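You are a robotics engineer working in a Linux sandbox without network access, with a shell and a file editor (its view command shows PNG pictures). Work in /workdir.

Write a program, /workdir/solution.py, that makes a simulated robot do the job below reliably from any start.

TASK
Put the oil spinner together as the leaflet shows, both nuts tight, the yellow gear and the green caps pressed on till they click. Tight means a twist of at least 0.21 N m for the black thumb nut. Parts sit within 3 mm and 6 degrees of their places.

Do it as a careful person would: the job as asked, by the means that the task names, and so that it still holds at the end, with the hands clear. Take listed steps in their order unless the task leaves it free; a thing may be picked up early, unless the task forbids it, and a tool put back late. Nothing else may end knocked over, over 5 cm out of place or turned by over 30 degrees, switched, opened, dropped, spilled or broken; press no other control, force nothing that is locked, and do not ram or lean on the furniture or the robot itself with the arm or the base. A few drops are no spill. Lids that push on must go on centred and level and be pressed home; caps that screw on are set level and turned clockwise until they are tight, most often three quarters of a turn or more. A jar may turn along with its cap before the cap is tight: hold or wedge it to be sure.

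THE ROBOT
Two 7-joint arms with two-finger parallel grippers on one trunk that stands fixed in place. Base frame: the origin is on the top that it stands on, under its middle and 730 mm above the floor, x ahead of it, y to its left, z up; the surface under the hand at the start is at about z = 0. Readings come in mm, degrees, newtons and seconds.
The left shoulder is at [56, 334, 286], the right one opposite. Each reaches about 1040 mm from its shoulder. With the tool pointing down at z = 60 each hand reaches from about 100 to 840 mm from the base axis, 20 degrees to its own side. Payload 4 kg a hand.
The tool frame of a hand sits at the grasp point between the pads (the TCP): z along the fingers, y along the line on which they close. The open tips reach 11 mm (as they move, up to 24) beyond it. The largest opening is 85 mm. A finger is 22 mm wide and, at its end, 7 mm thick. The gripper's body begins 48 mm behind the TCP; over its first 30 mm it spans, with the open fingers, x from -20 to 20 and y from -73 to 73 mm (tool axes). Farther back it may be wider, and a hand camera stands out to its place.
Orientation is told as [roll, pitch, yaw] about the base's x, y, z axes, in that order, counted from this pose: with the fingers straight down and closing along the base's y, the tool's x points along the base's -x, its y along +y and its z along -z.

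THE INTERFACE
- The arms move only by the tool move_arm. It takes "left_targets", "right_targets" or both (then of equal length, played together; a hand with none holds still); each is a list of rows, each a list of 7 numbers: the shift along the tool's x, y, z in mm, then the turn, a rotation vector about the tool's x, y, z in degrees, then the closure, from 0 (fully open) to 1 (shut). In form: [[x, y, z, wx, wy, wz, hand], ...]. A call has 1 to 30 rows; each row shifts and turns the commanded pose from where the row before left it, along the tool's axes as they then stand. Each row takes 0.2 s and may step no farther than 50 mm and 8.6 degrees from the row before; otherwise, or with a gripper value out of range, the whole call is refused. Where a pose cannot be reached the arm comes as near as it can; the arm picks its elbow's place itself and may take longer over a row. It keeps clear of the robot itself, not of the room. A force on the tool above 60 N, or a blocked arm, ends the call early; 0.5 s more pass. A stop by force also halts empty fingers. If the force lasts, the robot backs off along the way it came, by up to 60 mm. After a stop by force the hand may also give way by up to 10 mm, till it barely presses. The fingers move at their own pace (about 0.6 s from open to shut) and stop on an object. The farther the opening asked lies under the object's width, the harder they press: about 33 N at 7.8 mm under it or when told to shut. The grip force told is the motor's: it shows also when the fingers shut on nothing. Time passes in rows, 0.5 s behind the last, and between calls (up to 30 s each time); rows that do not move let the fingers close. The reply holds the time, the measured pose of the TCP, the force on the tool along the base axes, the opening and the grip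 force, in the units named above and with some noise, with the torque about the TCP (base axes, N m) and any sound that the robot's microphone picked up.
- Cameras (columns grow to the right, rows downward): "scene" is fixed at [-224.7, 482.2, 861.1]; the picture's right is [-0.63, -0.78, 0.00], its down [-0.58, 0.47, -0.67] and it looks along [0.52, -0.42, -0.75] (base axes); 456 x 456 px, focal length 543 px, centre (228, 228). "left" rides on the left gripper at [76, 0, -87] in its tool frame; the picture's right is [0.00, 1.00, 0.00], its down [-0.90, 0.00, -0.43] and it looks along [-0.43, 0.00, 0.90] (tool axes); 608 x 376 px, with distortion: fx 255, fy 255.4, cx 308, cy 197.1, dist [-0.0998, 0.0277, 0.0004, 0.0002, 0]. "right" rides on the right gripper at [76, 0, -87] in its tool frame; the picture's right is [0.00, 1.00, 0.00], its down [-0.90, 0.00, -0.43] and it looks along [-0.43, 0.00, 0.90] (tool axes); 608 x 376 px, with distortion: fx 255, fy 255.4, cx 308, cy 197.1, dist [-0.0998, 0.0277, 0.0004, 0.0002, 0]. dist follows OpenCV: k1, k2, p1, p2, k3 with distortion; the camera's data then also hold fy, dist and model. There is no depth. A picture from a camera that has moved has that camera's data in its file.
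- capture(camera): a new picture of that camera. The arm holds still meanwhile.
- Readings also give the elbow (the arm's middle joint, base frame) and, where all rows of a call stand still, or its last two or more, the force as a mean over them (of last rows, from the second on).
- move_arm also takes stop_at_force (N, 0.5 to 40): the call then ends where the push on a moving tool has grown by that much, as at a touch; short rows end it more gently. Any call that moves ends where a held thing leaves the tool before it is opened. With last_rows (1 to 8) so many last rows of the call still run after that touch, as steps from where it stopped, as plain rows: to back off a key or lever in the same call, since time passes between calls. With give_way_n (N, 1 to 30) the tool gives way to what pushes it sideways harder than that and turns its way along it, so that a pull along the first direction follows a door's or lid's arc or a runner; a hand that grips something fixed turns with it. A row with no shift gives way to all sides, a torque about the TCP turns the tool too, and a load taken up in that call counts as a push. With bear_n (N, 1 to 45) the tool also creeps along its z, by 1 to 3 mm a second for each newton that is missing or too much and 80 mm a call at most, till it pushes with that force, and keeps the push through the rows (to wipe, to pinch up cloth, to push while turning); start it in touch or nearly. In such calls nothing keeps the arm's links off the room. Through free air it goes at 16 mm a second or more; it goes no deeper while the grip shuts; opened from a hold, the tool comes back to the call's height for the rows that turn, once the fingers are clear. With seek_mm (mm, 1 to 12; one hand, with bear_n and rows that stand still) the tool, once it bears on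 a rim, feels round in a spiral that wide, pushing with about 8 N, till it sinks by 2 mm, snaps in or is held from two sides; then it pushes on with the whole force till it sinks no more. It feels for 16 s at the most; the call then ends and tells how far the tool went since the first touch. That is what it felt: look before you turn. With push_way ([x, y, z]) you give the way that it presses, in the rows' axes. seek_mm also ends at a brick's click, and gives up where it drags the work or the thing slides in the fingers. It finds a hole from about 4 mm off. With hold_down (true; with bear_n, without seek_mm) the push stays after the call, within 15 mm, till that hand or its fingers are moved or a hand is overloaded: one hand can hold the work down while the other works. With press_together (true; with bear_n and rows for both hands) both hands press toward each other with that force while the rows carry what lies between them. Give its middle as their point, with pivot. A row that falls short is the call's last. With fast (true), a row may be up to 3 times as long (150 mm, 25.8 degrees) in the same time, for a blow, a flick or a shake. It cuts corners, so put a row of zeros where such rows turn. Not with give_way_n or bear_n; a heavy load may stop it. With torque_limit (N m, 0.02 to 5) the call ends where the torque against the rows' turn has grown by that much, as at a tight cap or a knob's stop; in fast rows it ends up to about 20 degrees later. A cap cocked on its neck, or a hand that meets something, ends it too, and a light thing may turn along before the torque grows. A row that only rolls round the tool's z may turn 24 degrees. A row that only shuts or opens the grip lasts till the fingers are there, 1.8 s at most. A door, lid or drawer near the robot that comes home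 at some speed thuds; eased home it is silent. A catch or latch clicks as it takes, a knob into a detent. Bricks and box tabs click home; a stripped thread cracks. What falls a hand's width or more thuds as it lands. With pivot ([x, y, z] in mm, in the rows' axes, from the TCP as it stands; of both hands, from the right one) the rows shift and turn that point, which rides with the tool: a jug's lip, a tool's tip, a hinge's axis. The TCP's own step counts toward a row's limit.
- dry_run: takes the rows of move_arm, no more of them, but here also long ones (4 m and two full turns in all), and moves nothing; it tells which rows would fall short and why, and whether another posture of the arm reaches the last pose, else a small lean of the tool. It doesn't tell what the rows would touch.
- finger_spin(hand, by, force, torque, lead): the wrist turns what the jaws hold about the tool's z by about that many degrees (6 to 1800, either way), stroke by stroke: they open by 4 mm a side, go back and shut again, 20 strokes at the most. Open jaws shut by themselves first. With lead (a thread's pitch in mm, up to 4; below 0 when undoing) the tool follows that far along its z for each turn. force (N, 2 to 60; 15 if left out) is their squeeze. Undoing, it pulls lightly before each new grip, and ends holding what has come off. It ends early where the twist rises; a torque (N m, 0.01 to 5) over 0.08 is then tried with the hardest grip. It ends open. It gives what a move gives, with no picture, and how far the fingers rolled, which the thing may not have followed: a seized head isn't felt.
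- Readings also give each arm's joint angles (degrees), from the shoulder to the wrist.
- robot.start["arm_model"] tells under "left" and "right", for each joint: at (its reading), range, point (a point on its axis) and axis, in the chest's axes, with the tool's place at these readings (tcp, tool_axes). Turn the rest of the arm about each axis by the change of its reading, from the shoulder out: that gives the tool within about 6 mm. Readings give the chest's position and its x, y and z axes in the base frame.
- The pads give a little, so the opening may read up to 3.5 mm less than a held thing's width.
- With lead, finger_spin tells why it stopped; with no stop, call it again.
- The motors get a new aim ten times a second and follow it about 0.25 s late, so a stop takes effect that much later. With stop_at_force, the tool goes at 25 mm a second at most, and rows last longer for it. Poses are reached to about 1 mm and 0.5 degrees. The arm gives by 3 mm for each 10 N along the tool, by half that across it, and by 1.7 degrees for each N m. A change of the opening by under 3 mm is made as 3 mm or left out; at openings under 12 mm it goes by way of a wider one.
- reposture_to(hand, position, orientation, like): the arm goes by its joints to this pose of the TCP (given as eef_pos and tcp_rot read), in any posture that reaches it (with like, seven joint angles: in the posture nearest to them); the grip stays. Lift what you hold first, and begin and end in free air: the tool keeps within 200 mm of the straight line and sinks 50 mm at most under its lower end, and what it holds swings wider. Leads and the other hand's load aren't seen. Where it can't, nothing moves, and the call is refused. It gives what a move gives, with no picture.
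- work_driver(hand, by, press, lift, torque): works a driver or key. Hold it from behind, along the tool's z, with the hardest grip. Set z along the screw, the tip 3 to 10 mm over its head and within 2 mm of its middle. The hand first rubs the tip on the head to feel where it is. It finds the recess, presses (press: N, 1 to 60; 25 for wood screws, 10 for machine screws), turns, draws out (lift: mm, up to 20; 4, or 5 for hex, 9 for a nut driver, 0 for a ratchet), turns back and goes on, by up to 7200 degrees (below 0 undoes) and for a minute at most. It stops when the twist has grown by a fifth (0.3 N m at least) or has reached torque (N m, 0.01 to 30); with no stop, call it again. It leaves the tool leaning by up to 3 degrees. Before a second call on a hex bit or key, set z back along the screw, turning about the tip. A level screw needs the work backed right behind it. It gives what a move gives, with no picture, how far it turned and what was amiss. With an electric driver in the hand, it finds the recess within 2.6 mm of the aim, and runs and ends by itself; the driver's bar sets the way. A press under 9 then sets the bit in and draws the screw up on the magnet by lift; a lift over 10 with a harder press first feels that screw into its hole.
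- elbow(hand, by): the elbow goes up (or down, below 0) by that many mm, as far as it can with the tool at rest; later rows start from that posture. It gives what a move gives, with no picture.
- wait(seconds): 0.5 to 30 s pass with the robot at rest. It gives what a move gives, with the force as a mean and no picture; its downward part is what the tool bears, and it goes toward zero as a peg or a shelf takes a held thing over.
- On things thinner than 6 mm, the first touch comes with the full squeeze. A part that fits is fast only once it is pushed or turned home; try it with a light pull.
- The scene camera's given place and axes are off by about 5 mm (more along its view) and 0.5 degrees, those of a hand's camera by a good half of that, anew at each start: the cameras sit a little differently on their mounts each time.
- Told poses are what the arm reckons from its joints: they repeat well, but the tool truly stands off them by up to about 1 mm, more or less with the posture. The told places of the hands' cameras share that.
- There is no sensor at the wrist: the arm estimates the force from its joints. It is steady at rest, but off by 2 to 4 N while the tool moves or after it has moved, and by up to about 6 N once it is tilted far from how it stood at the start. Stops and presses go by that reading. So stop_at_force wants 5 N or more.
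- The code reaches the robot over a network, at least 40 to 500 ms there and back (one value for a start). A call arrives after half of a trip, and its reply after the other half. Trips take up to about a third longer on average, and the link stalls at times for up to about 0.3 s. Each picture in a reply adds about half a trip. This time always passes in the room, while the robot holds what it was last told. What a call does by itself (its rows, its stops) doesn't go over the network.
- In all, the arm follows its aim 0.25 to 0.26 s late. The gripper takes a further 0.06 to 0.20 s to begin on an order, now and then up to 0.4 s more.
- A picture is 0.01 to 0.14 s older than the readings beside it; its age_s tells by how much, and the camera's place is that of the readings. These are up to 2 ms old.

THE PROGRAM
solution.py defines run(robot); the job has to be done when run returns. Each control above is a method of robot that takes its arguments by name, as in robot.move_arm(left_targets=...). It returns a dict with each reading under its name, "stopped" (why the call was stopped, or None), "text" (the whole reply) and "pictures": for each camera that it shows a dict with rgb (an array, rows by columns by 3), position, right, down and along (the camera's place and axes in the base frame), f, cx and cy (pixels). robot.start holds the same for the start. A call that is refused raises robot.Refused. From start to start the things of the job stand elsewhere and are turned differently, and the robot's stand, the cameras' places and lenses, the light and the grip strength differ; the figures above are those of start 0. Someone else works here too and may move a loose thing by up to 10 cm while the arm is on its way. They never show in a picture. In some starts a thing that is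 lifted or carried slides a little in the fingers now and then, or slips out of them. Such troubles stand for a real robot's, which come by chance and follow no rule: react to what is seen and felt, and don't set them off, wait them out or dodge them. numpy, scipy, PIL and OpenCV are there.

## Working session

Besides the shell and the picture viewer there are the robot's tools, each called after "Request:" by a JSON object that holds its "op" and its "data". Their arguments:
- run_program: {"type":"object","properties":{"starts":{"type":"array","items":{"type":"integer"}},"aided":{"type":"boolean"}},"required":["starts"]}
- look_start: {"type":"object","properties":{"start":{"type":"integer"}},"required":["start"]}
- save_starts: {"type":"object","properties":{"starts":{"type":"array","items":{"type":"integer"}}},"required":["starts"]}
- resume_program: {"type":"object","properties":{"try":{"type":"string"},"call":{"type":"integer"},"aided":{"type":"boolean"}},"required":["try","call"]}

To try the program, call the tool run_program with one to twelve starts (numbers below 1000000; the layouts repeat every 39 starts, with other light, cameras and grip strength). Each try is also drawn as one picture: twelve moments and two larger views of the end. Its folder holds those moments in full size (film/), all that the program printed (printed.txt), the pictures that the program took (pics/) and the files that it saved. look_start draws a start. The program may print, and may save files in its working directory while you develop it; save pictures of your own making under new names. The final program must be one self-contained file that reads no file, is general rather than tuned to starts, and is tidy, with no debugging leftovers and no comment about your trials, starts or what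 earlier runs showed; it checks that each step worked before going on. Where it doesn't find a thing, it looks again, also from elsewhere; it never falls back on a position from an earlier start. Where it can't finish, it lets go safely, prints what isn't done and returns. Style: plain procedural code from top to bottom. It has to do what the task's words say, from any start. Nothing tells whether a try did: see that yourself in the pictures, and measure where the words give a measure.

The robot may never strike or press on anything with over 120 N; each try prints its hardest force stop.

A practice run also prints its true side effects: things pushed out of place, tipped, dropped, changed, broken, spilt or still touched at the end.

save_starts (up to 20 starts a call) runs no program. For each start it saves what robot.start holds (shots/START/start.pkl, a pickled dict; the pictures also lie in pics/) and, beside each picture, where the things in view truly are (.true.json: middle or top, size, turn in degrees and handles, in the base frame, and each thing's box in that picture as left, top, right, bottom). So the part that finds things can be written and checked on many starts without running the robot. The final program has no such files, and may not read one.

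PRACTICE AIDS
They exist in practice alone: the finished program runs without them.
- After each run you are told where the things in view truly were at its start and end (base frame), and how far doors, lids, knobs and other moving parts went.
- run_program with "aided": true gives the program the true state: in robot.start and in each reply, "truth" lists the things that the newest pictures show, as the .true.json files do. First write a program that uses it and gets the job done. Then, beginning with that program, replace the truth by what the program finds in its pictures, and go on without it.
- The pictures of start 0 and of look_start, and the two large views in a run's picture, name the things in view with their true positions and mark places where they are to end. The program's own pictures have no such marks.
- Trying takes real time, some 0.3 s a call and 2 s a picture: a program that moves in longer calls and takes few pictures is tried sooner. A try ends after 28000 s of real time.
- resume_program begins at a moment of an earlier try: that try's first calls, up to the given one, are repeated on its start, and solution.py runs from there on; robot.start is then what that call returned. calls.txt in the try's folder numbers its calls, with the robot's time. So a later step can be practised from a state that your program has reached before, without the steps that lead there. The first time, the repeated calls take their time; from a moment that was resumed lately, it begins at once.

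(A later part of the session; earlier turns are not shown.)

```bash
cd /workdir; cat src/p2_see.py
```

```text
# ---------------------------------------------------------------- pictures, and fitting a part's edges to them

FIXED, FREE = 1e-3, 30.0
ON_LEVEL = np.array([FREE, FREE, FIXED, FIXED, FIXED, FREE])    # how far x, y, z and the three turns may change
MOUNT_SPREAD = np.array([2.5, 2.5, 3.0, 0.4, 0.4, 0.4])


def make_view(camera, picture):
    """A picture with its camera's data; a hand's camera is placed by the hand's reading."""
    view = dict(camera=camera, image=cv2.GaussianBlur(picture["rgb"].astype(np.float32), (0, 0), 0.6),
                told=make_pose(picture["position"], Rotation.from_matrix(
                    np.array([picture["right"], picture["down"], picture["along"]]).T).as_matrix()),
                focal=np.array([picture["f"], picture.get("fy", picture["f"])]),
                centre=np.array([picture["cx"], picture["cy"]]), dist=picture.get("dist", np.zeros(5)))
    if camera in HANDS:
        view.update(tool=tool(camera), opening=opening(camera))
    return view


def look(camera):
    return make_view(camera, command("capture", camera=camera)["pictures"][camera])


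def nudge(change):
    return make_pose(change[:3], Rotation.from_rotvec(change[3:], degrees=True).as_matrix())


def eye_pose(view):
    return view["told"] @ nudge(state[view["camera"]]["mount"]) if view["camera"] in HANDS else view["told"]


def project(view, points):
    """Pixels of points in the base frame; those behind or far beside the camera land outside the picture."""
    eye = eye_pose(view)
    local = (points - eye[:3, 3]) @ eye[:3, :3]
    x, y = np.moveaxis(np.clip(local[..., :2] / np.maximum(local[..., 2:], 1.0), -2.2, 2.2), -1, 0)
    k1, k2, p1, p2, k3 = view["dist"]
    r2 = x * x + y * y
    scale = 1 + r2 * (k1 + r2 * (k2 + r2 * k3))
    bent = np.stack([x * scale + 2 * p1 * x * y + p2 * (r2 + 2 * x * x),
                     y * scale + p1 * (r2 + 2 * y * y) + 2 * p2 * x * y], -1)
    return bent * view["focal"] + view["centre"]


def in_picture(view, pixels, border=2.0):
    size = np.array(view["image"].shape[1::-1])
    return ((pixels >= border) & (pixels <= size - 1 - border)).all(-1)


def sample(image, pixels):
    flat = pixels.reshape(-1, pixels.shape[-2], 2).astype(np.float32)
    values = cv2.remap(image, flat[..., 0], flat[..., 1], cv2.INTER_LINEAR, borderMode=cv2.BORDER_REPLICATE)
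    return values.reshape(pixels.shape[:-1] + image.shape[2:])


def crosses_box(points, eye, low, high):
    """Whether the lines of sight from the points to the eye pass through a box."""
    ray = eye - points
    ray = np.where(abs(ray) < 1e-9, 1e-9, ray)
    a, b = (low - points) / ray, (high - points) / ray
    return np.maximum(np.minimum(a, b).max(-1), 0) < np.minimum(np.maximum(a, b).min(-1), 1)


def hidden_by(solids, pose, points, eye, grow):
    """Which points some solids, grown by so much, hide from the eye."""
    inverse = np.linalg.inv(pose)
    points, eye = carry(inverse, points), carry(inverse, eye)
    hidden = np.zeros(len(points), bool)
    for solid in solids:
        extra = grow - (0.45 * solid["bevel"] if grow < 0 else 0)
        z0, z1 = solid["z0"] - extra, solid["z1"] + extra
        if "half" in solid:
            x, y = np.array(solid["half"]) + extra
            hidden |= crosses_box(points, eye, np.array([-x, -y, z0]), np.array([x, y, z1]))
        elif solid["z1"] > solid["z0"]:
            start, ray = points - [solid["x"], 0, 0], eye - points
            rise = np.where(abs(ray[:, 2]) < 1e-9, 1e-9, ray[:, 2])
            a, b = np.sort(np.clip([(z0 - start[:, 2]) / rise, (z1 - start[:, 2]) / rise], 0, 1), axis=0)
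            nearest = np.clip(-(start * ray)[:, :2].sum(1) / ((ray[:, :2] ** 2).sum(1) + 1e-9), a, b)
            radii = [np.linalg.norm((start + t[:, None] * ray)[:, :2], axis=1) for t in (nearest, a, b)]
            hidden |= (b > a) & (radii[0] < solid["r"] + extra) & (np.maximum(*radii[1:]) > solid["bore"] - extra)
    return hidden


def hidden_by_hand(view, points):
    if "tool" not in view:
        return np.zeros(len(points), bool)
    inverse = np.linalg.inv(view["tool"])
    boxes = hand_blocks(view["opening"])
    boxes = boxes[boxes[:, 1, 0] < 30]
    return crosses_box(carry(inverse, points)[:, None], carry(inverse, eye_pose(view)[:3, 3]),
                       boxes[:, 0] - 1.5, boxes[:, 1] + 1.5).any(1)


def robot_feet():
    return [0 * UP] + [state[hand]["shoulder"] * [1, 1, 0] for hand in HANDS]


def hidden_by_robot(view, points):
    hidden = hidden_by_hand(view, points)
    for foot, height in zip(robot_feet(), (150, 330, 330)):
        hidden |= hidden_by([cylinder(50, 0, height)], make_pose(foot), points, eye_pose(view)[:3, 3], 0)
    return hidden


def edge_points(kind, eye, every):
    """Points on a part's clearest edges, or on every one, as seen from the eye in its own frame; their directions."""
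    edges = []    # points, the normals of the two faces that meet there, the bevel between them
    for solid in SHAPES[kind]:
        z0, z1, bevel = solid["z0"], solid["z1"], solid["bevel"]
        if "half" in solid:
            for axis, sign in ((0, 1), (0, -1), (1, 1), (1, -1)):
                out, along = sign * np.eye(3)[axis], np.eye(3)[1 - axis]
                span = solid["half"][1 - axis] - bevel - 2
                line = out * solid["half"][axis] + np.linspace(-span, span, int(8 + span / 4))[:, None] * along
                edges += [(line + z1 * UP, out, UP, bevel), (line + z0 * UP, out, -UP, 0.0)][:1 + (every or bevel > 0)]
            continue
        centre = np.array([solid["x"], 0, 0])
        around = np.linspace(0, 2 * np.pi, int(16 + 1.2 * solid["r"]), endpoint=False)
        out = np.stack([np.cos(around), np.sin(around), 0 * around], 1)
        rims = dict(top=(solid["r"], z1, out, UP, bevel), foot=(solid["r"], z0, out, -UP, 0.0),
                    hole=(solid["r"], z1, -out, UP, 0.0), mouth=(solid["r"], z0, -out, -UP, 0.0),
                    bore=(solid["bore"], z1, -out, UP, 0.0))
        for name in sorted({*solid["edges"], *(["top", "foot", "side"] if every and z1 > z0 + 3 else [])}):
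            if name in rims:
                radius, z, *faces = rims[name]
                edges.append((centre + radius * out + z * UP, *faces))
            elif np.hypot(*(eye - centre)[:2]) > 1.5 * solid["r"]:
                bearing = np.arctan2(*(eye - centre)[1::-1])
                spread = np.arccos(solid["r"] / np.hypot(*(eye - centre)[:2]))
                levels = np.linspace(z0 + 2, z1 - bevel - 2, int(3 + (z1 - z0) / 8))[:, None] * UP
                for angle in (bearing - spread, bearing + spread):
                    normal = np.array([np.cos(angle), np.sin(angle), 0])
                    edges.append((centre + solid["r"] * normal + levels, normal, np.cross(UP, normal), -1.0))
    points, first, second = (np.vstack([np.broadcast_to(edge[i], edge[0].shape) for edge in edges]) for i in range(3))
    bevel = np.concatenate([np.full(len(edge[0]), edge[3]) for edge in edges])
    sight, tangents = unit(eye - points), np.cross(first, second)
    facing = np.stack([(first * sight).sum(1), (second * sight).sum(1)]) > 0
    across = unit(np.cross(tangents, sight))
    across *= np.sign((across * (first + second)).sum(1, keepdims=True))
    points = points + np.maximum(bevel, 0)[:, None] * (across - first - second)
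    seen = (bevel < 0) | (facing[0] != facing[1]) | (facing.all(0) & (bevel < 0.5))
    return points[seen], tangents[seen]


def scan_edges(view, thing, reach):
    """The picture's contrast across each visible edge point of a part, within reach pixels of it."""
    pose, eye = thing["pose"], eye_pose(view)[:3, 3]
    every = "trial" in thing or lean_of(pose) > 8
    points, tangents = edge_points(thing["kind"], carry(np.linalg.inv(pose), eye), every)
    points, tangents = carry(pose, points), tangents @ pose[:3, :3].T
    pixels = project(view, points)
    seen = in_picture(view, pixels, 5) & ~hidden_by(SHAPES[thing["kind"]], pose, points, eye, -0.3)
    seen &= ~hidden_by_hand(view, points)
    for near in things:
        if near is not thing and not near["lost"] and seen.any():
            seen &= ~hidden_by(SHAPES[near["kind"]], near["pose"], points + 0.5 * UP, eye, 0.3)
    points, tangents, pixels = points[seen], tangents[seen], pixels[seen]
    if len(points) < 4:
        return None
    slopes = np.stack([project(view, points + 0.1 * axis) - pixels for axis in np.eye(3)], -1) / 0.1
    along = unit((slopes @ tangents[..., None])[..., 0])
    across = along[:, ::-1] * [1, -1]
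    offsets = np.arange(-reach - 0.5, reach + 0.6, 0.5)
    lines = pixels[:, None] + offsets[:, None] * across[:, None]
    colours = np.mean([sample(view["image"], lines + side * along[:, None]) for side in (-1.5, 0, 1.5)], 0)
    contrast = np.linalg.norm(colours[:, 2:] - colours[:, :-2], axis=-1)
    relative = contrast / (np.linalg.norm(colours[:, 1:-1], axis=-1) + 40)
    pull = (across[:, None] @ slopes)[:, 0]
    per_degree = np.radians(1.0)
    lens = eye_pose(view)[:3, :3]
    return dict(offsets=offsets[1:-1], contrast=contrast, strength=relative / (relative + 0.05), pixels=pixels,
                by_part=np.hstack([pull, per_degree * np.cross(points - pose[:3, 3], pull)]),
                by_mount=-np.hstack([pull @ lens, per_degree * np.cross(points - eye, pull) @ lens]))


def move_thing(thing, change):
    pose = thing["pose"]
    thing["pose"] = make_pose(pose[:3, 3] + change[:3], nudge(change)[:3, :3] @ pose[:3, :3])


def search_fit(views, thing, within, axes=np.eye(3)[:2]):
    """Shifts a part along two axes, and turns it if it is long, to where its edges meet most contrast."""
    scans = [scan for scan in (scan_edges(view, thing, int(2.4 * within) + 2) for view in views) if scan]
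    if not scans:
        return
    steps = np.linspace(-within, within, 2 * int(min(within * 1.5, 16)) + 1)
    turns = np.linspace(-within, within, 11) / 4 if thing["kind"] in ("base", "bridge") else [0.0]
    a, b, spin = (grid.reshape(-1, 1) for grid in np.meshgrid(steps, steps, turns))
    changes = np.hstack([a * axes[0] + b * axes[1], 0 * spin, 0 * spin, spin]).astype(np.float32)
    score = 0
    for scan in scans:
        some = slice(None, None, 1 + len(scan["pixels"]) // 120)
        strength = scan["strength"][some]
        index = np.round((changes @ scan["by_part"][some].T.astype(np.float32) - scan["offsets"][0]) * 2).astype(int)
        score = score + strength[np.arange(len(strength)), np.clip(index, 0, strength.shape[1] - 1)].sum(1)
    move_thing(thing, changes[np.argmax(score * (1 - 0.05 * np.hypot(a, b)[:, 0] / within))].astype(float))


def nearest_edges(scan, width):
    """For each edge point: how many pixels away the likeliest edge lies, and how clear it is."""
    contrast, offsets = scan["contrast"], scan["offsets"]
    peaks = (contrast[:, 1:-1] >= contrast[:, :-2]) & (contrast[:, 1:-1] > contrast[:, 2:])
    merit = peaks * scan["strength"][:, 1:-1] * np.exp(-0.5 * (offsets[1:-1] / width) ** 2)
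    index, rows = merit.argmax(1) + 1, np.arange(len(contrast))
    left, middle, right = (contrast[rows, index + k] for k in (-1, 0, 1))
    fine = np.clip(0.5 * (right - left) / np.maximum(2 * middle - left - right, 1e-6), -1, 1)
    return offsets[index] + 0.5 * fine, scan["strength"][rows, index] * peaks.any(1)


def refine_fit(views, group, spread=ON_LEVEL, axes=np.eye(3), hand=None, widths=(2.5, 1.5, 1.0, 1.0)):
    """Least squares of the parts' poses, and of the hand's camera mount if a hand is named.

    The spread tells how far a part may shift along and turn about the axes. Each part gets its support:
    about 0.6 where clear edges lie all along its outline, 0.2 on bare table; its evidence also grows with their length.
    """
    total = np.zeros(6 * len(group) + 6)
    both = np.kron(np.eye(2), axes)
    prior = block_diag(*[both / np.square(spread) @ both.T] * len(group),
                       np.diag((MOUNT_SPREAD if hand else np.full(6, FIXED)) ** -2.0))
    for width in widths:
        rows, misses, weights = [np.zeros((0, len(total)))], [np.zeros(0)], [np.zeros(0)]
        for number, thing in enumerate(group):
            supports = [np.zeros(0)]
            for view in views:
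                scan = scan_edges(view, thing, int(2 * width) + 1)
                if scan:
                    miss, clear = nearest_edges(scan, width)
                    row = np.zeros((len(miss), len(total)))
                    row[:, 6 * number:6 * number + 6], row[:, -6:] = scan["by_part"], scan["by_mount"]
                    rows.append(row), misses.append(miss), weights.append(clear ** 2)
                    supports.append(clear * np.exp(-0.5 * (miss / 1.2) ** 2))
            supports = np.concatenate(supports)
            thing.update(support=supports.sum() / max(len(supports), 12), evidence=(supports - 0.43).sum())
        rows, misses, weights = np.vstack(rows), np.concatenate(misses), np.concatenate(weights)
        total[-6:] = state[hand]["mount"] if hand else 0
        change = np.zeros(len(total))
        for _ in range(4):
            robust = weights / (1 + ((misses - rows @ change) / (0.5 * width)) ** 2)
            change = np.linalg.solve(rows.T * robust @ rows + prior, rows.T @ (robust * misses) - prior @ total)
        total += change
        for number, thing in enumerate(group):
            move_thing(thing, change[6 * number:6 * number + 6])
        if hand:
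            state[hand]["mount"] = total[-6:].copy()


def fit_near(views, thing, within, spread=ON_LEVEL, widths=(2.5, 1.5, 1.0, 1.0)):
    """Searches and refines a part's pose; the loose bridge, which looks much alike all along, from several places."""
    start, fits, slide = thing["pose"], [], 40 if "trial" in thing else 110
    for along in range(-slide, slide + 1, 10) if thing["kind"] == "bridge" and not thing.get("step") else [0]:
        thing["pose"] = start @ level_pose(along, 0)
        search_fit(views, thing, within)
        refine_fit(views, [thing], spread, widths=widths)
        fits.append({key: thing[key] for key in ("pose", "support", "evidence")})
    thing.update(max(fits, key=lambda fit: fit["evidence"]))
```

```bash
cd /workdir; cat src/p3_find.py
```

```text
# ---------------------------------------------------------------- finding parts in pictures

# Colours as logarithms relative to the table's: lightness, red over green, green over blue; then their spreads.
COLOURS = dict(
    table=((-0.03, 0.0, 0.0), (0.33, 0.06, 0.085)), blue=((0.3, -0.62, -0.38), (0.6, 0.22, 0.14)),
    red=((0.1, 0.48, -0.04), (0.4, 0.18, 0.15)), orange=((0.35, 0.24, 0.44), (0.4, 0.17, 0.32)),
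    yellow=((0.3, -0.09, 0.6), (0.5, 0.15, 0.42)), green=((0.15, -0.66, 0.3), (0.5, 0.26, 0.24)),
    black=((-0.45, -0.21, -0.17), (0.55, 0.08, 0.11)), white=((0.8, -0.22, -0.16), (0.42, 0.09, 0.11)),
    steel=((0.4, -0.22, -0.19), (0.9, 0.09, 0.13)))

# How a part looks from above: its colour, the height of that face, its half length and half width or its radii.
FACES = dict(base=("blue", 14, 138, 54), bridge=("blue", 12, 137, 16), lid=("white", 9, 72, 18),
             basket=("steel", 46, 55, 0), tub=("steel", 74, 70, 0), pad=("red", 10, 28, 11),
             crank=("orange", 12, 32, 0), white=("white", 12, 18, 4), bush=("yellow", 9, 11, 4),
             yellow=("yellow", 14, 11, 0), nut=("black", 14, 14, 0), cap=("green", 12, 8, 0))
LONG = ("base", "bridge")
RIMMED = ("tub", "basket", "lid")
LARGE = LONG + RIMMED


def tints(logs):
    return logs @ np.array([[1 / 3, 1, 0], [1 / 3, -1, 1], [1 / 3, 0, -1]], np.float32)


def table_colour(view):
    """The commonest colour, as logarithms, where a picture shows known table or the table before the shoulders."""
    points = map_points(0, 5)
    known = state["table"][2::5, 2::5].copy()
    for hand in HANDS:
        known |= np.linalg.norm(points - ready_pose(hand, 0)[:3, 3] * [0.7, 1, 0], axis=-1) < 190
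    points = points[known & in_picture(view, project(view, points))]
    points = points[~hidden_by_robot(view, points)]
    if len(points) < 50:
        return np.log([115.0, 95.0, 80.0])
    logs = np.log(sample(view["image"], project(view, points)[None])[0] + 8)
    colour = np.median(logs[tints(logs)[:, 1] >= np.percentile(tints(logs)[:, 1], 40)], 0)
    for _ in range(4):
        weight = np.exp(-0.5 * ((tints(logs - colour) / [0.35, 0.07, 0.07]) ** 2).sum(1))
        colour = weight @ logs / weight.sum()
    return colour


def relative_tints(view):
    """A picture's tints relative to the table's nearby. Shade darkens the table, and cools both of its ratios alike."""
    whole = tints(np.log(view["image"] + 8))
    small = cv2.resize(whole, None, fx=0.25, fy=0.25, interpolation=cv2.INTER_AREA)
    field = tints(table_colour(view)).astype(np.float32)
    light, redness, warmth = np.moveaxis(small - field, -1, 0)
    table = ((light + 0.3) / 1.0) ** 4 + ((redness - 0.65 * warmth) / 0.06) ** 2 + ((warmth - 0.02) / 0.2) ** 4 < 1
    table = cv2.erode(table.astype(np.float32), np.ones((3, 3)))[..., None]
    for blur, inertia in ((10, 0.002), (3, 0.05)):
        field = (cv2.GaussianBlur(small * table, (0, 0), blur) + inertia * field) / (
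            cv2.GaussianBlur(table, (0, 0), blur)[..., None] + inertia)
    return whole - cv2.resize(field, whole.shape[1::-1])


def likeness(view, colour):
    """For each pixel, from 0 to 1, how well it matches a colour; in glaring light a colour may fade toward white."""
    if "tints" not in view:
        view["tints"] = relative_tints(view)
    if colour not in view:
        middle, spread = np.array(COLOURS[colour], np.float32)
        glare = np.clip((view["image"].max(-1, keepdims=True) - 215) / 25, 0, 1)
        to_white = (COLOURS["white"][0] - middle) * [0, 1, 1] * (colour != "table")
        miss = np.min([(((view["tints"] - middle - fade * to_white) / spread / (1 - fade * [0, 0.6, 0.6])) ** 2).sum(-1)
                       for fade in (0 * glare, 0.3 * glare, 0.6 * glare)], 0)
        view[colour] = (1 / (1 + miss ** 3 / 12)).astype(np.float32)
        if colour != "table":
            view[colour] *= 1 - likeness(view, "table")
    return view[colour]


def likeness_in_any_light(view, colour):
    """The same in deep shade or full glare: a strong colour's hue matches it, however dark or bright it is."""
    white, brightest = np.array(COLOURS["white"][0][1:]), view["image"].max(-1)
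    match = np.maximum(likeness(view, colour), brightest < 30 if colour == "black" else brightest > 248)
    if colour in ("black", "white"):
        return match
    ratio = (view["tints"][..., 1:] - white) @ [1, 1j] / ((COLOURS[colour][0][1:] - white) @ [1, 1j])
    return np.maximum(match, (ratio.real > 0.55) & (abs(np.angle(ratio, deg=True)) < 28))


def map_points(z, step=1):
    """The middles of the map's cells, or of blocks of them, at a height."""
    x, y = (low + CELL * (np.arange(size // step) * step + (step - 1) / 2) for low, size in zip(MAP_LOW, MAP_SIZE))
    return np.stack(np.broadcast_arrays(x[:, None], y, z), -1)


def from_above(view, colour, z):
    """A picture's likeness to a colour, laid on the map at a height, and how well each cell is seen."""
    points, eye = map_points(z, 5), eye_pose(view)[:3, 3]
    pixels = project(view, points)
    slant = np.linalg.norm(points[..., :2] - eye[:2], axis=-1) / (eye[2] - z)
    seen = in_picture(view, pixels, 6) & (slant < 1.5)
    seen[seen] = ~hidden_by_robot(view, points[seen])
    weight = cv2.erode(seen.astype(np.float32), np.ones((3, 3))) * np.exp(-(slant / 0.7) ** 2).astype(np.float32)
    return sample(likeness(view, colour), cv2.resize(pixels, MAP_SIZE[::-1])), cv2.resize(weight, MAP_SIZE[::-1])


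def colour_map(views, colour, z):
    """The likeness to a colour on the map at a height, from all pictures."""
    total, weights = 0, 0.002
    for view in views:
        match, weight = from_above(view, colour, z)
        total, weights = total + match * weight, weights + weight
    return total / weights


def templates(kind, yaw, cell):
    """Averaging kernels for a part's face and for a band around it."""
    _, _, outer, second = FACES[kind]
    span = np.arange(-int((outer + 22) / cell), int((outer + 22) / cell) + 1) * cell
    x, y = np.tensordot(turn("z", -yaw)[:2, :2], np.meshgrid(span, span, indexing="ij"), 1)
    out = np.maximum(abs(x) - outer, abs(y) - second) if kind in LONG else np.hypot(x, y) - outer
    face = (out < 0) & (kind in LONG or np.hypot(x, y) >= second)
    return [mask.astype(np.float32) / mask.sum() for mask in (face, (out > 3) & (out < 13))]


def candidates(views, kind, floor, allowed):
    """The few poses on a floor where the pictures' colours suit a part best, each with its match from 0 to 1."""
    colour, height = FACES[kind][:2]
    step = 2 if kind in LONG else 1
    own, table = (colour_map(views, name, floor + height)[::step, ::step] for name in (colour, "table"))
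    around, power = 1 - own, 3
    if floor == 0:
        around, power = around * (0.25 + 0.75 * table), 1
        own = np.maximum(own, 0.3 * (1 - table)) * cv2.dilate(allowed.astype(np.uint8), disc(4))[::step, ::step]
    yaws = range(0, 180, 4) if kind in LONG else [0]
    scores = np.array([cv2.filter2D(own, -1, face) * cv2.filter2D(around, -1, band) ** power
                       for face, band in (templates(kind, yaw, CELL * step) for yaw in yaws)])
    best, found = scores.max(0) * allowed[::step, ::step], []
    while len(found) < 3 and best.max() > 0.12:
        i, j = np.unravel_index(best.argmax(), best.shape)
        x, y = MAP_LOW + CELL * step * np.array([i, j])
        found.append((float(best[i, j]), level_pose(x, y, floor, yaws[scores[:, i, j].argmax()])))
        cv2.circle(best, (int(j), int(i)), int((FACES[kind][2] + 10) / CELL / step), 0, -1)
    return found


def colour_at(views, colour, pose, points, match=likeness):
    """How well points of a part match a colour, on average over the pictures that show them."""
    points, values = carry(pose, points), [0.0]
    for view in views:
        pixels = project(view, points)
        seen = in_picture(view, pixels) & ~hidden_by_hand(view, points)
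        values += list(sample(match(view, colour), pixels[None])[0, seen])
    return sum(values) / max(len(values) - 1, 1)


def has_its_colour(views, thing):
    """Whether a part's colour shows where its body should be, or the lid's black hub; steel has none of its own."""
    kind = thing["kind"]
    if kind in ("base", "tub", "basket"):
        return True
    body, colour, least = (SHAPES[kind][1], "black", 0.5) if kind == "lid" else (SHAPES[kind][0], FACES[kind][0], 0.2)
    radius, height = body.get("r") or body["half"][1], body["z1"] if kind == "lid" else (body["z0"] + body["z1"]) / 2
    points = [turn("z", angle) @ [0.7 * radius, 0, height] for angle in range(0, 360, 20)]
    return colour_at(views, colour, thing["pose"], points, likeness_in_any_light) > least


def turned_to_handle(view, pose):
    """The crank wheel's pose, turned so that its black handle lies where the picture shows it."""
    poses = [pose @ level_pose(0, 0, 0, yaw) for yaw in range(0, 360, 6)]
    handle = [(HANDLE_X, 0, z) for z in (15, 22, 30, 38)]
    match = np.array([colour_at([view], "black", turned, handle) for turned in poses])
    return poses[sum(np.roll(match, shift) for shift in range(-2, 3)).argmax()]


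def right_way_round(views, kind, pose):
    """A long part's pose or its reverse: whichever has the spindle, or the outer axle, where the plain blue is broken."""
    x, z = (SPINDLE_X, 40) if kind == "base" else (CRANK_X, 16)
    poses = [pose, pose @ level_pose(0, 0, 0, 180)]
    points = np.array([carry(either, box_points((x - 8, -7, z), (x + 8, 7, z), 1.5)) for either in poses])
    spread = np.zeros(2)
    for view in views:
        pixels = project(view, points)
        if in_picture(view, pixels).all() and not hidden_by_hand(view, np.vstack(points)).any():
            spread += np.log(sample(view["image"], pixels) + 8).std(1).sum(1)
    return poses[spread.argmax()]


def steepest(views, pose, count=3):
    """The pictures that show a place most nearly from above."""
    point = pose[:3, 3][None] + 10 * UP
    views = [view for view in views
             if in_picture(view, project(view, point), 12)[0] and not hidden_by_hand(view, point)[0]]
    return sorted(views, key=lambda view: apart(eye_pose(view), pose))[:count]


def shows_hole(view, pose):
    """From 0 to 1, how dark a small part's middle is: that tells the bush from the gear of the same colour."""
    spots = carry(pose, [(0, 0, 11), (7, 0, 11), (-7, 0, 11), (0, 7, 11), (0, -7, 11)])
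    middle, *ring = np.log(sample(view["image"], project(view, spots)[None])[0, :, 0] + 8)
    return float(np.clip((np.mean(ring) - middle) / 0.3, 0, 1))


def confirm(views, kind, pose):
    """Fits a part's edges near a pose, in each picture by itself; gives the mean support and pose."""
    fits = []
    for view in steepest(views, pose):
        thing = dict(kind=kind, pose=pose)
        search_fit([view], thing, 8)
        refine_fit([view], [thing])
        if kind == "crank":
            thing["pose"] = turned_to_handle(view, thing["pose"])
            refine_fit([view], [thing])
        if kind in ("bush", "yellow"):
            thing["support"] *= 1 - 0.5 * abs(shows_hole(view, thing["pose"]) - (kind == "bush"))
        fits.append(thing)
    fits = sorted(fits, key=lambda fit: -fit["support"])[:2]
    if not fits:
        return 0.0, pose
    pose = make_pose(np.mean([fit["pose"][:3, 3] for fit in fits], 0), fits[0]["pose"][:3, :3])
    if kind in LONG:
        pose = right_way_round(steepest(views, pose, 4), kind, pose)
    return np.mean([fit["support"] for fit in fits]), pose


def under_robot(radius=62):
    mask = np.zeros(MAP_SIZE, np.uint8)
    for foot in robot_feet():
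        cv2.circle(mask, [int(index) for index in cells(foot)[::-1]], int(radius / CELL), 1, -1)
    return mask > 0


def floors():
    """The table and the parts' wide flat tops: each height, with the cells where another part's middle may lie."""
    heights = np.where((state["clutter"] < WALL) & ~under_robot(), 0, -1).astype(np.float32)
    for thing in things:
        if not (the("base") if thing["step"] else thing)["lost"]:
            draw_part(heights, thing["kind"], thing["pose"])
    found, heights = [], np.round(heights)
    for floor in np.unique(heights[heights >= 0]):
        flat = cv2.erode((heights == floor).astype(np.uint8), disc(4))
        _, labels, stats, _ = cv2.connectedComponentsWithStats(flat)
        wide = (stats[:, cv2.CC_STAT_AREA] * CELL ** 2 > 1200)[labels] & (flat > 0)
        if wide.any():
            found.append((float(floor), wide))
    return found


def matches(views, kind, places):
    """The likely poses of a part on some floors, the best first, each with a score from 0 to 1."""
    found = [(match, pose, allowed) for floor, allowed in places
             for match, pose in candidates(views, kind, floor, allowed)]
    scored = []
    for match, pose, allowed in sorted(found, key=lambda entry: -entry[0])[:5]:
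        support, fitted = confirm(views, kind, pose)
        edges = np.clip((support - 0.25) / 0.35, 0, 1) * allowed[cells(fitted[:3, 3])]
        scored.append((match * max(edges, 0.3), fitted if edges > 0.3 else make_pose(pose[:3, 3], fitted[:3, :3])))
    return sorted(scored, key=lambda entry: -entry[0])


def edge_planes(view, points):
    """For points in space: how clear an edge a picture shows there, and the normal of its plane through the eye."""
    logs, eye = np.log(view["image"] + 25), eye_pose(view)
    dx, dy = (cv2.Sobel(logs, -1, *order) / 8 for order in ((1, 0), (0, 1)))
    xx, xy, yy = (cv2.GaussianBlur((a * b).sum(-1), (0, 0), 1.5) for a, b in ((dx, dx), (dx, dy), (dy, dy)))
    angle, clear = 0.5 * np.arctan2(2 * xy, xx - yy), np.hypot(2 * xy, xx - yy) / (xx + yy + 0.001)
    pixels = project(view, points)
    seen = in_picture(view, pixels)
    column, row = np.round(pixels * seen[:, None]).astype(int).T
    along = np.stack([-np.sin(angle), np.cos(angle), 0 * angle], -1)[row, column] @ eye[:3, :3].T
    normals = unit(np.cross(along, points - eye[:3, 3]))
    return np.where(seen, clear[row, column], 0.3).astype(np.float32), normals.astype(np.float32)


def rim_poses(views, kind, place):
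    """The poses at which a large round part's rim meets most edges, at any height and lean in the space round a place."""
    radius, top, cell, size = SHAPES[kind][0]["r"], SHAPES[kind][0]["z1"], 4.0, np.array([70, 70, 54])
    low, border = np.append(place[:2] - cell * size[:2] / 2, 10.0), int(radius / cell) + 1
    points = low + cell * (np.indices(size + 2 * border).reshape(3, -1).T - border)
    planes = [edge_planes(view, points) for view in views]
    tangents = np.array([turn("z", yaw) @ turn("y", slope)[:, 0] for slope in range(0, 70, 15)
                         for yaw in range(0, 360 if slope else 180, 15 if slope < 40 else 30)], np.float32)
    fields = [(80 * sum(clear * np.maximum(0, 1 - (normals @ tangent / 0.3) ** 2) for clear, normals in planes))
              .astype(np.uint8).reshape(size + 2 * border) for tangent in tangents]
    leans = [turn("z", yaw) @ turn("y", lean) for lean in range(0, 70, 10)
             for yaw in np.linspace(0, 360, 1 + int(0.55 * lean), endpoint=False)]
    best, which = np.zeros(size, np.uint16), np.zeros(size, int)
    for number, axes in enumerate(leans):
        score = np.zeros(size, np.uint16)
        for angle in range(0, 360, 12):
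            out, along, _ = (axes @ turn("z", angle)).T
            corner = np.round(radius * out / cell).astype(int) + border
            score += fields[abs(tangents @ along).argmax()][tuple(map(slice, corner, corner + size))]
        score *= low[2] + cell * np.arange(size[2]) > top * axes[2, 2] - radius * axes[2, 0] - 10
        which[score > best], best = number, np.maximum(best, score)
    poses = []
    while len(poses) < 12:
        index = np.array(np.unravel_index(best.argmax(), size))
        axes = leans[which[tuple(index)]]
        poses.append(make_pose(low + cell * index - top * axes[:, 2], axes))
        best[tuple(map(slice, np.maximum(index - 3, 0), index + 4))] = 0
    return [pose for pose in poses if has_its_colour(views, dict(kind=kind, pose=pose))]


def how_it_lies(views, kind, pose):
    """Fits a part to views round a place: upright, fallen over, or propped on something."""
    def best_fit(starts, spread):
        trials = [dict(kind=kind, pose=start, trial=True) for start in starts]
        for trial in trials:
            fit_near(views, trial, 8, np.array([FREE, FREE, *spread, FREE]), (3, 2, 1.5, 1, 1))
        return max(trials, key=lambda trial: trial["evidence"])

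    def rests(leans):
        yaws = yaw_of(pose) + np.arange(0, 360, 180 if kind in LONG else 30)
        return [rest_pose(kind, pose[:3, 3], yaw, lean) for lean in leans for yaw in yaws[:1 if lean == 180 else None]]

    upright = [pose, pose @ level_pose(0, 0, 0, 180)] if kind == "bridge" else [pose]
    best = best_fit(upright + rests(RESTS.get(kind, ())), (1, FIXED, FIXED))
    if best["support"] < (0.75 if kind in LARGE else 0.55) and kind != "base":
        leans = dict(bridge=(4, -4, 8, -8, 14, -14), crank=()).get(kind, (15, 35))
        propped = rim_poses(views, kind, pose[:3, 3]) if kind in RIMMED else rests(leans)
        loose = best_fit([best["pose"], pose] + propped, (6, 8, 8))
        alike = kind not in RIMMED or (lean_of(loose["pose"]) < 6 and abs(loose["pose"] - best["pose"])[:3, 3].max() < 8)
        best = loose if loose["support"] > best["support"] + (0.08 if alike else 0.02) else best
    found = best["pose"]
    if lean_of(found) < (2.5 if kind in LARGE else 8):
        height = pose[2, 3] if abs(found[2, 3] - pose[2, 3]) < (5 if kind in RIMMED else 3) else found[2, 3]
        best["pose"] = level_pose(*found[:2, 3], height, yaw_of(found))
    elif kind not in TURNED:
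        downhill = np.degrees(np.arctan2(found[1, 2], found[0, 2]))
        best["pose"] = make_pose(found[:3, 3], turn("z", downhill) @ turn("y", lean_of(found)))
    return best


def table_outline(bare):
    """The cells within the outline of the larger patches of bare table, and of the hands' ready places."""
    _, labels, stats, _ = cv2.connectedComponentsWithStats(bare.astype(np.uint8))
    areas = stats[:, cv2.CC_STAT_AREA] * (np.arange(len(stats)) > 0)
    room = (areas > 0.25 * areas.max())[labels]
    for _ in range(4):    # the table's edges are straight: what sticks out over them is wall or floor
        room[:int(np.percentile(room.argmax(0)[room.any(0)], 20))] = False
        room = np.rot90(room)
    room = np.ascontiguousarray(room, np.uint8)
    for hand in HANDS:
        cv2.circle(room, [int(index) for index in cells(ready_pose(hand, 0)[:3, 3])[::-1]], int(140 / CELL), 1, -1)
    return cv2.erode(cv2.fillConvexPoly(room, cv2.convexHull(cv2.findNonZero(room)), 1), disc(8)) > 0


def map_clutter(views):
    """Marks the bare table. What else stands on it counts as higher the wider it is; all beyond it as a wall.

    Something big may also be tall right up to its edge, so the hands keep off it where they can.
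    """
    points = map_points(0, 5)
    votes, seen, ever_bare = np.zeros(MAP_SIZE, np.float32), np.zeros(MAP_SIZE, np.float32), np.zeros(MAP_SIZE, bool)
    for view in views:
        if "bare" not in view:
            match, view["weight"] = from_above(view, "table", 0)
            bare = cv2.morphologyEx((match > 0.5).astype(np.uint8), cv2.MORPH_CLOSE, disc(2))
            view["bare"] = (cv2.morphologyEx(bare, cv2.MORPH_OPEN, disc(8)) > 0) & (view["weight"] > 0.015)
        behind = np.zeros(points.shape[:2], np.uint8)
        for thing in things:
            near = (view["weight"][2::5, 2::5] > 0) & (np.linalg.norm(points - thing["pose"][:3, 3], axis=-1) < 330)
            behind[near] |= hidden_by(SHAPES[thing["kind"]], thing["pose"], points[near], eye_pose(view)[:3, 3], 12)
        behind = np.kron(behind, np.ones((5, 5), np.uint8)) > 0
        votes += view["weight"] * np.select([view["bare"], behind], [1.0, 0.01], -0.6)
        seen += view["weight"]
        ever_bare |= view["bare"]
    other_things = ((votes <= 0) | (seen < 0.015)) & ~under_robot()
    other_things = cv2.morphologyEx(other_things.astype(np.uint8), cv2.MORPH_OPEN, disc(6))
    inside = cv2.distanceTransform(other_things, cv2.DIST_L2, 5) * CELL
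    room = table_outline(ever_bare & (votes > 0))
    state["clutter"] = np.select([~room, inside > 0], [WALL, np.minimum(60 + 1.8 * inside, TALLEST)]).astype(np.float32)
    state["table"] = room & (inside == 0) & ~under_robot()
    state["big things"] = cv2.dilate(np.float32(TALLEST - 5) * (inside > 40), disc(50))
```

Request:
{"op": "run_program", "data": {"starts": [1012,1013,1014,1015,1016,1017]}}

```text
start 1012: the program ran to its end; ended at 1750 s after 744 calls; force stops 0; side effects: none; picture: runs/058_start1012/film.png
truly, at the start (base frame, mm): spinner base middle [315.0, -103.0, 77.0], turned -90.0 degrees; red rubber pad middle [212.0, -443.0, 5.0], turned -10.0 degrees; steel tub middle [248.0, 152.0, 37.0], turned 143.0 degrees; sieve basket middle [434.0, 207.0, 50.0], turned -78.0 degrees; clear lid middle [423.0, -379.0, 13.0], turned -92.0 degrees; blue gear bridge middle [405.0, -89.0, 19.0], turned -90.0 degrees; white gear middle [496.0, -135.0, 6.0], turned -112.0 degrees; orange crank wheel middle [272.0, -330.0, 23.0], turned -12.0 degrees; small yellow gear middle [163.0, -184.0, 12.0], turned -73.0 degrees; black thumb nut middle [498.0, -1.0, 8.0], turned -118.0 degrees; black thumb nut middle [469.0, -233.0, 8.0], turned -58.0 degrees; green axle cap middle [535.0, 190.0, 9.0], turned 159.0 degrees; green axle cap middle [533.0, -401.0, 9.0], turned -91.0 degrees; leaflet middle [634.0, -90.0, 133.0], turned -90.0 degrees; long cream divider middle [470.0, -580.0, 27.0], turned -90.0 degrees; long cream divider middle [508.0, -580.0, 27.0], turned -90.0 degrees
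truly, at the end (base frame, mm): spinner base middle [315.0, -103.0, 77.0], turned -90.0 degrees; steel tub middle [315.0, -74.0, 61.0], turned 111.0 degrees; sieve basket middle [315.0, -74.0, 100.0], turned -92.0 degrees; clear lid middle [315.0, -73.0, 105.0], turned -48.0 degrees; blue gear bridge middle [315.0, -103.0, 141.0], turned -90.0 degrees; white gear middle [315.0, -104.0, 140.0], turned -21.0 degrees; orange crank wheel middle [316.0, -153.0, 157.0], turned -91.0 degrees; small yellow gear middle [315.0, -74.0, 147.0], turned -71.0 degrees; black thumb nut middle [315.0, 18.0, 142.0], turned -8.0 degrees; black thumb nut middle [315.0, -224.0, 142.0], turned 26.0 degrees; green axle cap middle [315.0, -104.0, 156.0], turned 34.0 degrees; green axle cap middle [315.0, -154.0, 156.0], turned 6.0 degrees
The oil spinner is together.

start 1013: the program ran to its end; ended at 1687 s after 821 calls; force stops 0; side effects: none; picture: runs/058_start1013/film.png
truly, at the start (base frame, mm): spinner base middle [263.0, -5.0, 77.0], turned -83.0 degrees; red rubber pad middle [170.0, -276.0, 5.0], turned 70.0 degrees; steel tub middle [205.0, 308.0, 37.0], turned 85.0 degrees; brass bush middle [314.0, -294.0, 5.0], turned -55.0 degrees; sieve basket middle [389.0, 382.0, 50.0], turned 83.0 degrees; clear lid middle [445.0, -260.0, 13.0], turned -90.0 degrees; blue gear bridge middle [401.0, -37.0, 19.0], turned 81.0 degrees; white gear middle [222.0, -390.0, 6.0], turned -78.0 degrees; orange crank wheel middle [79.0, -166.0, 23.0], turned 68.0 degrees; small yellow gear middle [482.0, -25.0, 12.0], turned 113.0 degrees; black thumb nut middle [390.0, 150.0, 8.0], turned 104.0 degrees; black thumb nut middle [402.0, 229.0, 8.0], turned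 -134.0 degrees; green axle cap middle [484.0, 88.0, 9.0], turned -63.0 degrees; green axle cap middle [256.0, 201.0, 9.0], turned 23.0 degrees; leaflet middle [634.0, 10.0, 133.0], turned -90.0 degrees; long cream divider middle [508.0, -480.0, 27.0], turned -90.0 degrees
truly, at the end (base frame, mm): spinner base middle [263.0, -5.0, 77.0], turned -83.0 degrees; steel tub middle [260.0, 24.0, 61.0], turned 68.0 degrees; sieve basket middle [259.0, 24.0, 100.0], turned 19.0 degrees; clear lid middle [260.0, 25.0, 105.0], turned -2.0 degrees; blue gear bridge middle [263.0, -4.0, 141.0], turned -83.0 degrees; white gear middle [263.0, -5.0, 140.0], turned -41.0 degrees; orange crank wheel middle [269.0, -54.0, 157.0], turned -83.0 degrees; small yellow gear middle [259.0, 24.0, 147.0], turned 10.0 degrees; black thumb nut middle [248.0, 116.0, 142.0], turned 73.0 degrees; black thumb nut middle [277.0, -125.0, 142.0], turned 169.0 degrees; green axle cap middle [263.0, -5.0, 155.0], turned 45.0 degrees; green axle cap middle [269.0, -54.0, 156.0], turned 15.0 degrees
brass bush: the brass bush is not where it was
lid: the left hand did not arrive (stopped in row 9 (left hand): the held thing left the tool; the commanded pose is now the measured one)
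The oil spinner is together.

start 1014: the program ran to its end; ended at 1537 s after 730 calls; force stops 0; side effects: none; picture: runs/058_start1014/film.png
truly, at the start (base frame, mm): spinner base middle [312.0, 24.0, 77.0], turned -88.0 degrees; red rubber pad middle [222.0, -201.0, 5.0], turned 47.0 degrees; steel tub middle [297.0, 314.0, 37.0], turned 72.0 degrees; brass bush middle [201.0, -94.0, 5.0], turned -28.0 degrees; sieve basket middle [486.0, 345.0, 50.0], turned 106.0 degrees; clear lid middle [431.0, -299.0, 13.0], turned 8.0 degrees; blue gear bridge middle [409.0, 18.0, 19.0], turned -90.0 degrees; white gear middle [140.0, 57.0, 6.0], turned -161.0 degrees; orange crank wheel middle [200.0, -327.0, 23.0], turned 20.0 degrees; small yellow gear middle [492.0, 64.0, 12.0], turned -114.0 degrees; black thumb nut middle [153.0, 178.0, 8.0], turned -109.0 degrees; black thumb nut middle [452.0, 196.0, 8.0], turned -67.0 degrees; green axle cap middle [218.0, 117.0, 9.0], turned -2.0 degrees; green axle cap middle [498.0, -91.0, 9.0], turned 94.0 degrees; leaflet middle [634.0, 10.0, 133.0], turned -90.0 degrees; short brown divider middle [432.0, -480.0, 27.0], turned -90.0 degrees
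truly, at the end (base frame, mm): spinner base middle [312.0, 24.0, 77.0], turned -88.0 degrees; steel tub middle [311.0, 53.0, 61.0], turned -16.0 degrees; sieve basket middle [311.0, 53.0, 100.0], turned 63.0 degrees; clear lid middle [312.0, 53.0, 105.0], turned 70.0 degrees; blue gear bridge middle [312.0, 24.0, 141.0], turned -89.0 degrees; white gear middle [312.0, 23.0, 140.0], turned -133.0 degrees; orange crank wheel middle [313.0, -27.0, 157.0], turned -88.0 degrees; small yellow gear middle [311.0, 53.0, 147.0], turned 147.0 degrees; black thumb nut middle [309.0, 145.0, 142.0], turned -160.0 degrees; black thumb nut middle [316.0, -97.0, 142.0], turned -95.0 degrees; green axle cap middle [312.0, 23.0, 156.0], turned -81.0 degrees; green axle cap middle [313.0, -27.0, 156.0], turned 8.0 degrees
The oil spinner is together.

start 1015: the program ran to its end; ended at 1428 s after 656 calls; force stops 0; side effects: none; picture: runs/058_start1015/film.png
truly, at the start (base frame, mm): spinner base middle [286.0, 187.0, 77.0], turned -86.0 degrees; red rubber pad middle [324.0, -53.0, 5.0], turned -48.0 degrees; steel tub middle [203.0, 516.0, 37.0], turned -113.0 degrees; brass bush middle [355.0, -146.0, 5.0], turned 141.0 degrees; sieve basket middle [554.0, 513.0, 50.0], turned 103.0 degrees; clear lid middle [509.0, -97.0, 13.0], turned 172.0 degrees; blue gear bridge middle [405.0, 322.0, 19.0], turned -86.0 degrees; white gear middle [167.0, 63.0, 6.0], turned 115.0 degrees; orange crank wheel middle [218.0, -27.0, 23.0], turned -76.0 degrees; small yellow gear middle [460.0, 20.0, 12.0], turned -84.0 degrees; black thumb nut middle [467.0, 382.0, 8.0], turned 82.0 degrees; black thumb nut middle [487.0, 200.0, 8.0], turned -128.0 degrees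; green axle cap middle [487.0, 305.0, 9.0], turned 143.0 degrees; green axle cap middle [427.0, 129.0, 9.0], turned 117.0 degrees; leaflet middle [634.0, 210.0, 133.0], turned -90.0 degrees; pink fried cracker middle [346.0, -280.0, 38.0], turned -90.0 degrees
truly, at the end (base frame, mm): spinner base middle [286.0, 187.0, 77.0], turned -86.0 degrees; steel tub middle [284.0, 217.0, 61.0], turned -167.0 degrees; sieve basket middle [284.0, 216.0, 100.0], turned 60.0 degrees; clear lid middle [284.0, 216.0, 105.0], turned -169.0 degrees; blue gear bridge middle [286.0, 187.0, 141.0], turned -86.0 degrees; white gear middle [286.0, 185.0, 140.0], turned 105.0 degrees; orange crank wheel middle [290.0, 136.0, 157.0], turned -86.0 degrees; small yellow gear middle [284.0, 216.0, 147.0], turned -25.0 degrees; black thumb nut middle [294.0, 67.0, 142.0], turned -144.0 degrees; black thumb nut middle [277.0, 308.0, 142.0], turned -11.0 degrees; green axle cap middle [286.0, 186.0, 155.0], turned -125.0 degrees; green axle cap middle [290.0, 136.0, 156.0], turned 84.0 degrees
The oil spinner is together.

start 1016: the program ran to its end; ended at 2007 s after 948 calls; force stops 0; side effects: none; picture: runs/058_start1016/film.png
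truly, at the start (base frame, mm): spinner base middle [301.0, 66.0, 77.0], turned -89.0 degrees; red rubber pad middle [109.0, -168.0, 5.0], turned 165.0 degrees; steel tub middle [205.0, 358.0, 37.0], turned -14.0 degrees; brass bush middle [186.0, -111.0, 5.0], turned 51.0 degrees; sieve basket middle [381.0, 413.0, 50.0], turned 13.0 degrees; clear lid middle [480.0, -211.0, 13.0], turned 0.0 degrees; blue gear bridge middle [405.0, 92.0, 19.0], turned -88.0 degrees; orange crank wheel middle [152.0, -15.0, 23.0], turned 39.0 degrees; small yellow gear middle [337.0, -186.0, 12.0], turned -133.0 degrees; black thumb nut middle [414.0, 306.0, 8.0], turned 107.0 degrees; black thumb nut middle [412.0, -88.0, 8.0], turned 41.0 degrees; green axle cap middle [197.0, 182.0, 9.0], turned 39.0 degrees; green axle cap middle [175.0, 65.0, 9.0], turned -2.0 degrees; leaflet middle [634.0, 110.0, 133.0], turned -90.0 degrees; pink fried cracker middle [346.0, -380.0, 38.0], turned -90.0 degrees; short brown divider middle [432.0, -380.0, 27.0], turned -90.0 degrees
truly, at the end (base frame, mm): spinner base middle [301.0, 66.0, 77.0], turned -89.0 degrees; steel tub middle [301.0, 94.0, 61.0], turned -32.0 degrees; sieve basket middle [301.0, 95.0, 100.0], turned -54.0 degrees; clear lid middle [301.0, 95.0, 105.0], turned 35.0 degrees; blue gear bridge middle [301.0, 65.0, 141.0], turned -89.0 degrees; white gear middle [302.0, 64.0, 140.0], turned 118.0 degrees; orange crank wheel middle [303.0, 14.0, 157.0], turned -89.0 degrees; small yellow gear middle [301.0, 95.0, 147.0], turned -149.0 degrees; black thumb nut middle [303.0, -55.0, 142.0], turned 19.0 degrees; black thumb nut middle [299.0, 187.0, 142.0], turned 25.0 degrees; green axle cap middle [302.0, 14.0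, 156.0], turned 23.0 degrees; green axle cap middle [301.0, 64.0, 156.0], turned -16.0 degrees
lid: the lid is not where it was
lid: the lid is not where it was
lid: the lid is not where it was
The oil spinner is together.

start 1017: the program ran to its end; ended at 2334 s after 1060 calls; force stops 0; side effects: none; picture: runs/058_start1017/film.png
truly, at the start (base frame, mm): spinner base middle [309.0, 195.0, 77.0], turned -89.0 degrees; red rubber pad middle [167.0, -165.0, 5.0], turned -90.0 degrees; steel tub middle [233.0, 522.0, 37.0], turned -87.0 degrees; sieve basket middle [418.0, 503.0, 50.0], turned -124.0 degrees; clear lid middle [499.0, -100.0, 13.0], turned 168.0 degrees; blue gear bridge middle [420.0, 213.0, 19.0], turned -90.0 degrees; white gear middle [203.0, -13.0, 6.0], turned 74.0 degrees; orange crank wheel middle [314.0, -31.0, 23.0], turned -178.0 degrees; small yellow gear middle [451.0, 40.0, 12.0], turned -44.0 degrees; black thumb nut middle [193.0, 401.0, 8.0], turned 116.0 degrees; black thumb nut middle [486.0, 364.0, 8.0], turned 24.0 degrees; green axle cap middle [175.0, 216.0, 9.0], turned 175.0 degrees; green axle cap middle [161.0, 131.0, 9.0], turned -15.0 degrees; leaflet middle [634.0, 210.0, 133.0], turned -90.0 degrees
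truly, at the end (base frame, mm): spinner base middle [309.0, 195.0, 77.0], turned -89.0 degrees; steel tub middle [308.0, 223.0, 61.0], turned -176.0 degrees; sieve basket middle [308.0, 224.0, 100.0], turned 177.0 degrees; clear lid middle [309.0, 224.0, 105.0], turned -176.0 degrees; blue gear bridge middle [309.0, 194.0, 141.0], turned -89.0 degrees; white gear middle [308.0, 193.0, 140.0], turned 61.0 degrees; orange crank wheel middle [310.0, 143.0, 157.0], turned -89.0 degrees; small yellow gear middle [308.0, 224.0, 147.0], turned -59.0 degrees; black thumb nut middle [311.0, 74.0, 142.0], turned 6.0 degrees; black thumb nut middle [307.0, 316.0, 142.0], turned -174.0 degrees; green axle cap middle [309.0, 143.0, 156.0], turned -128.0 degrees; green axle cap middle [309.0, 193.0, 155.0], turned -127.0 degrees
red pad: the left hand did not arrive (stopped in row 25 (left hand): the held thing left the tool; the commanded pose is now the measured one)
brass bush: the brass bush has shifted in the fingers
brass bush: the left hand did not arrive (stopped in row 1 (left hand): the held thing left the tool; the commanded pose is now the measured one)
green cap: the green cap is not where it was
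green cap: the green cap has shifted in the fingers
The oil spinner is together.
```

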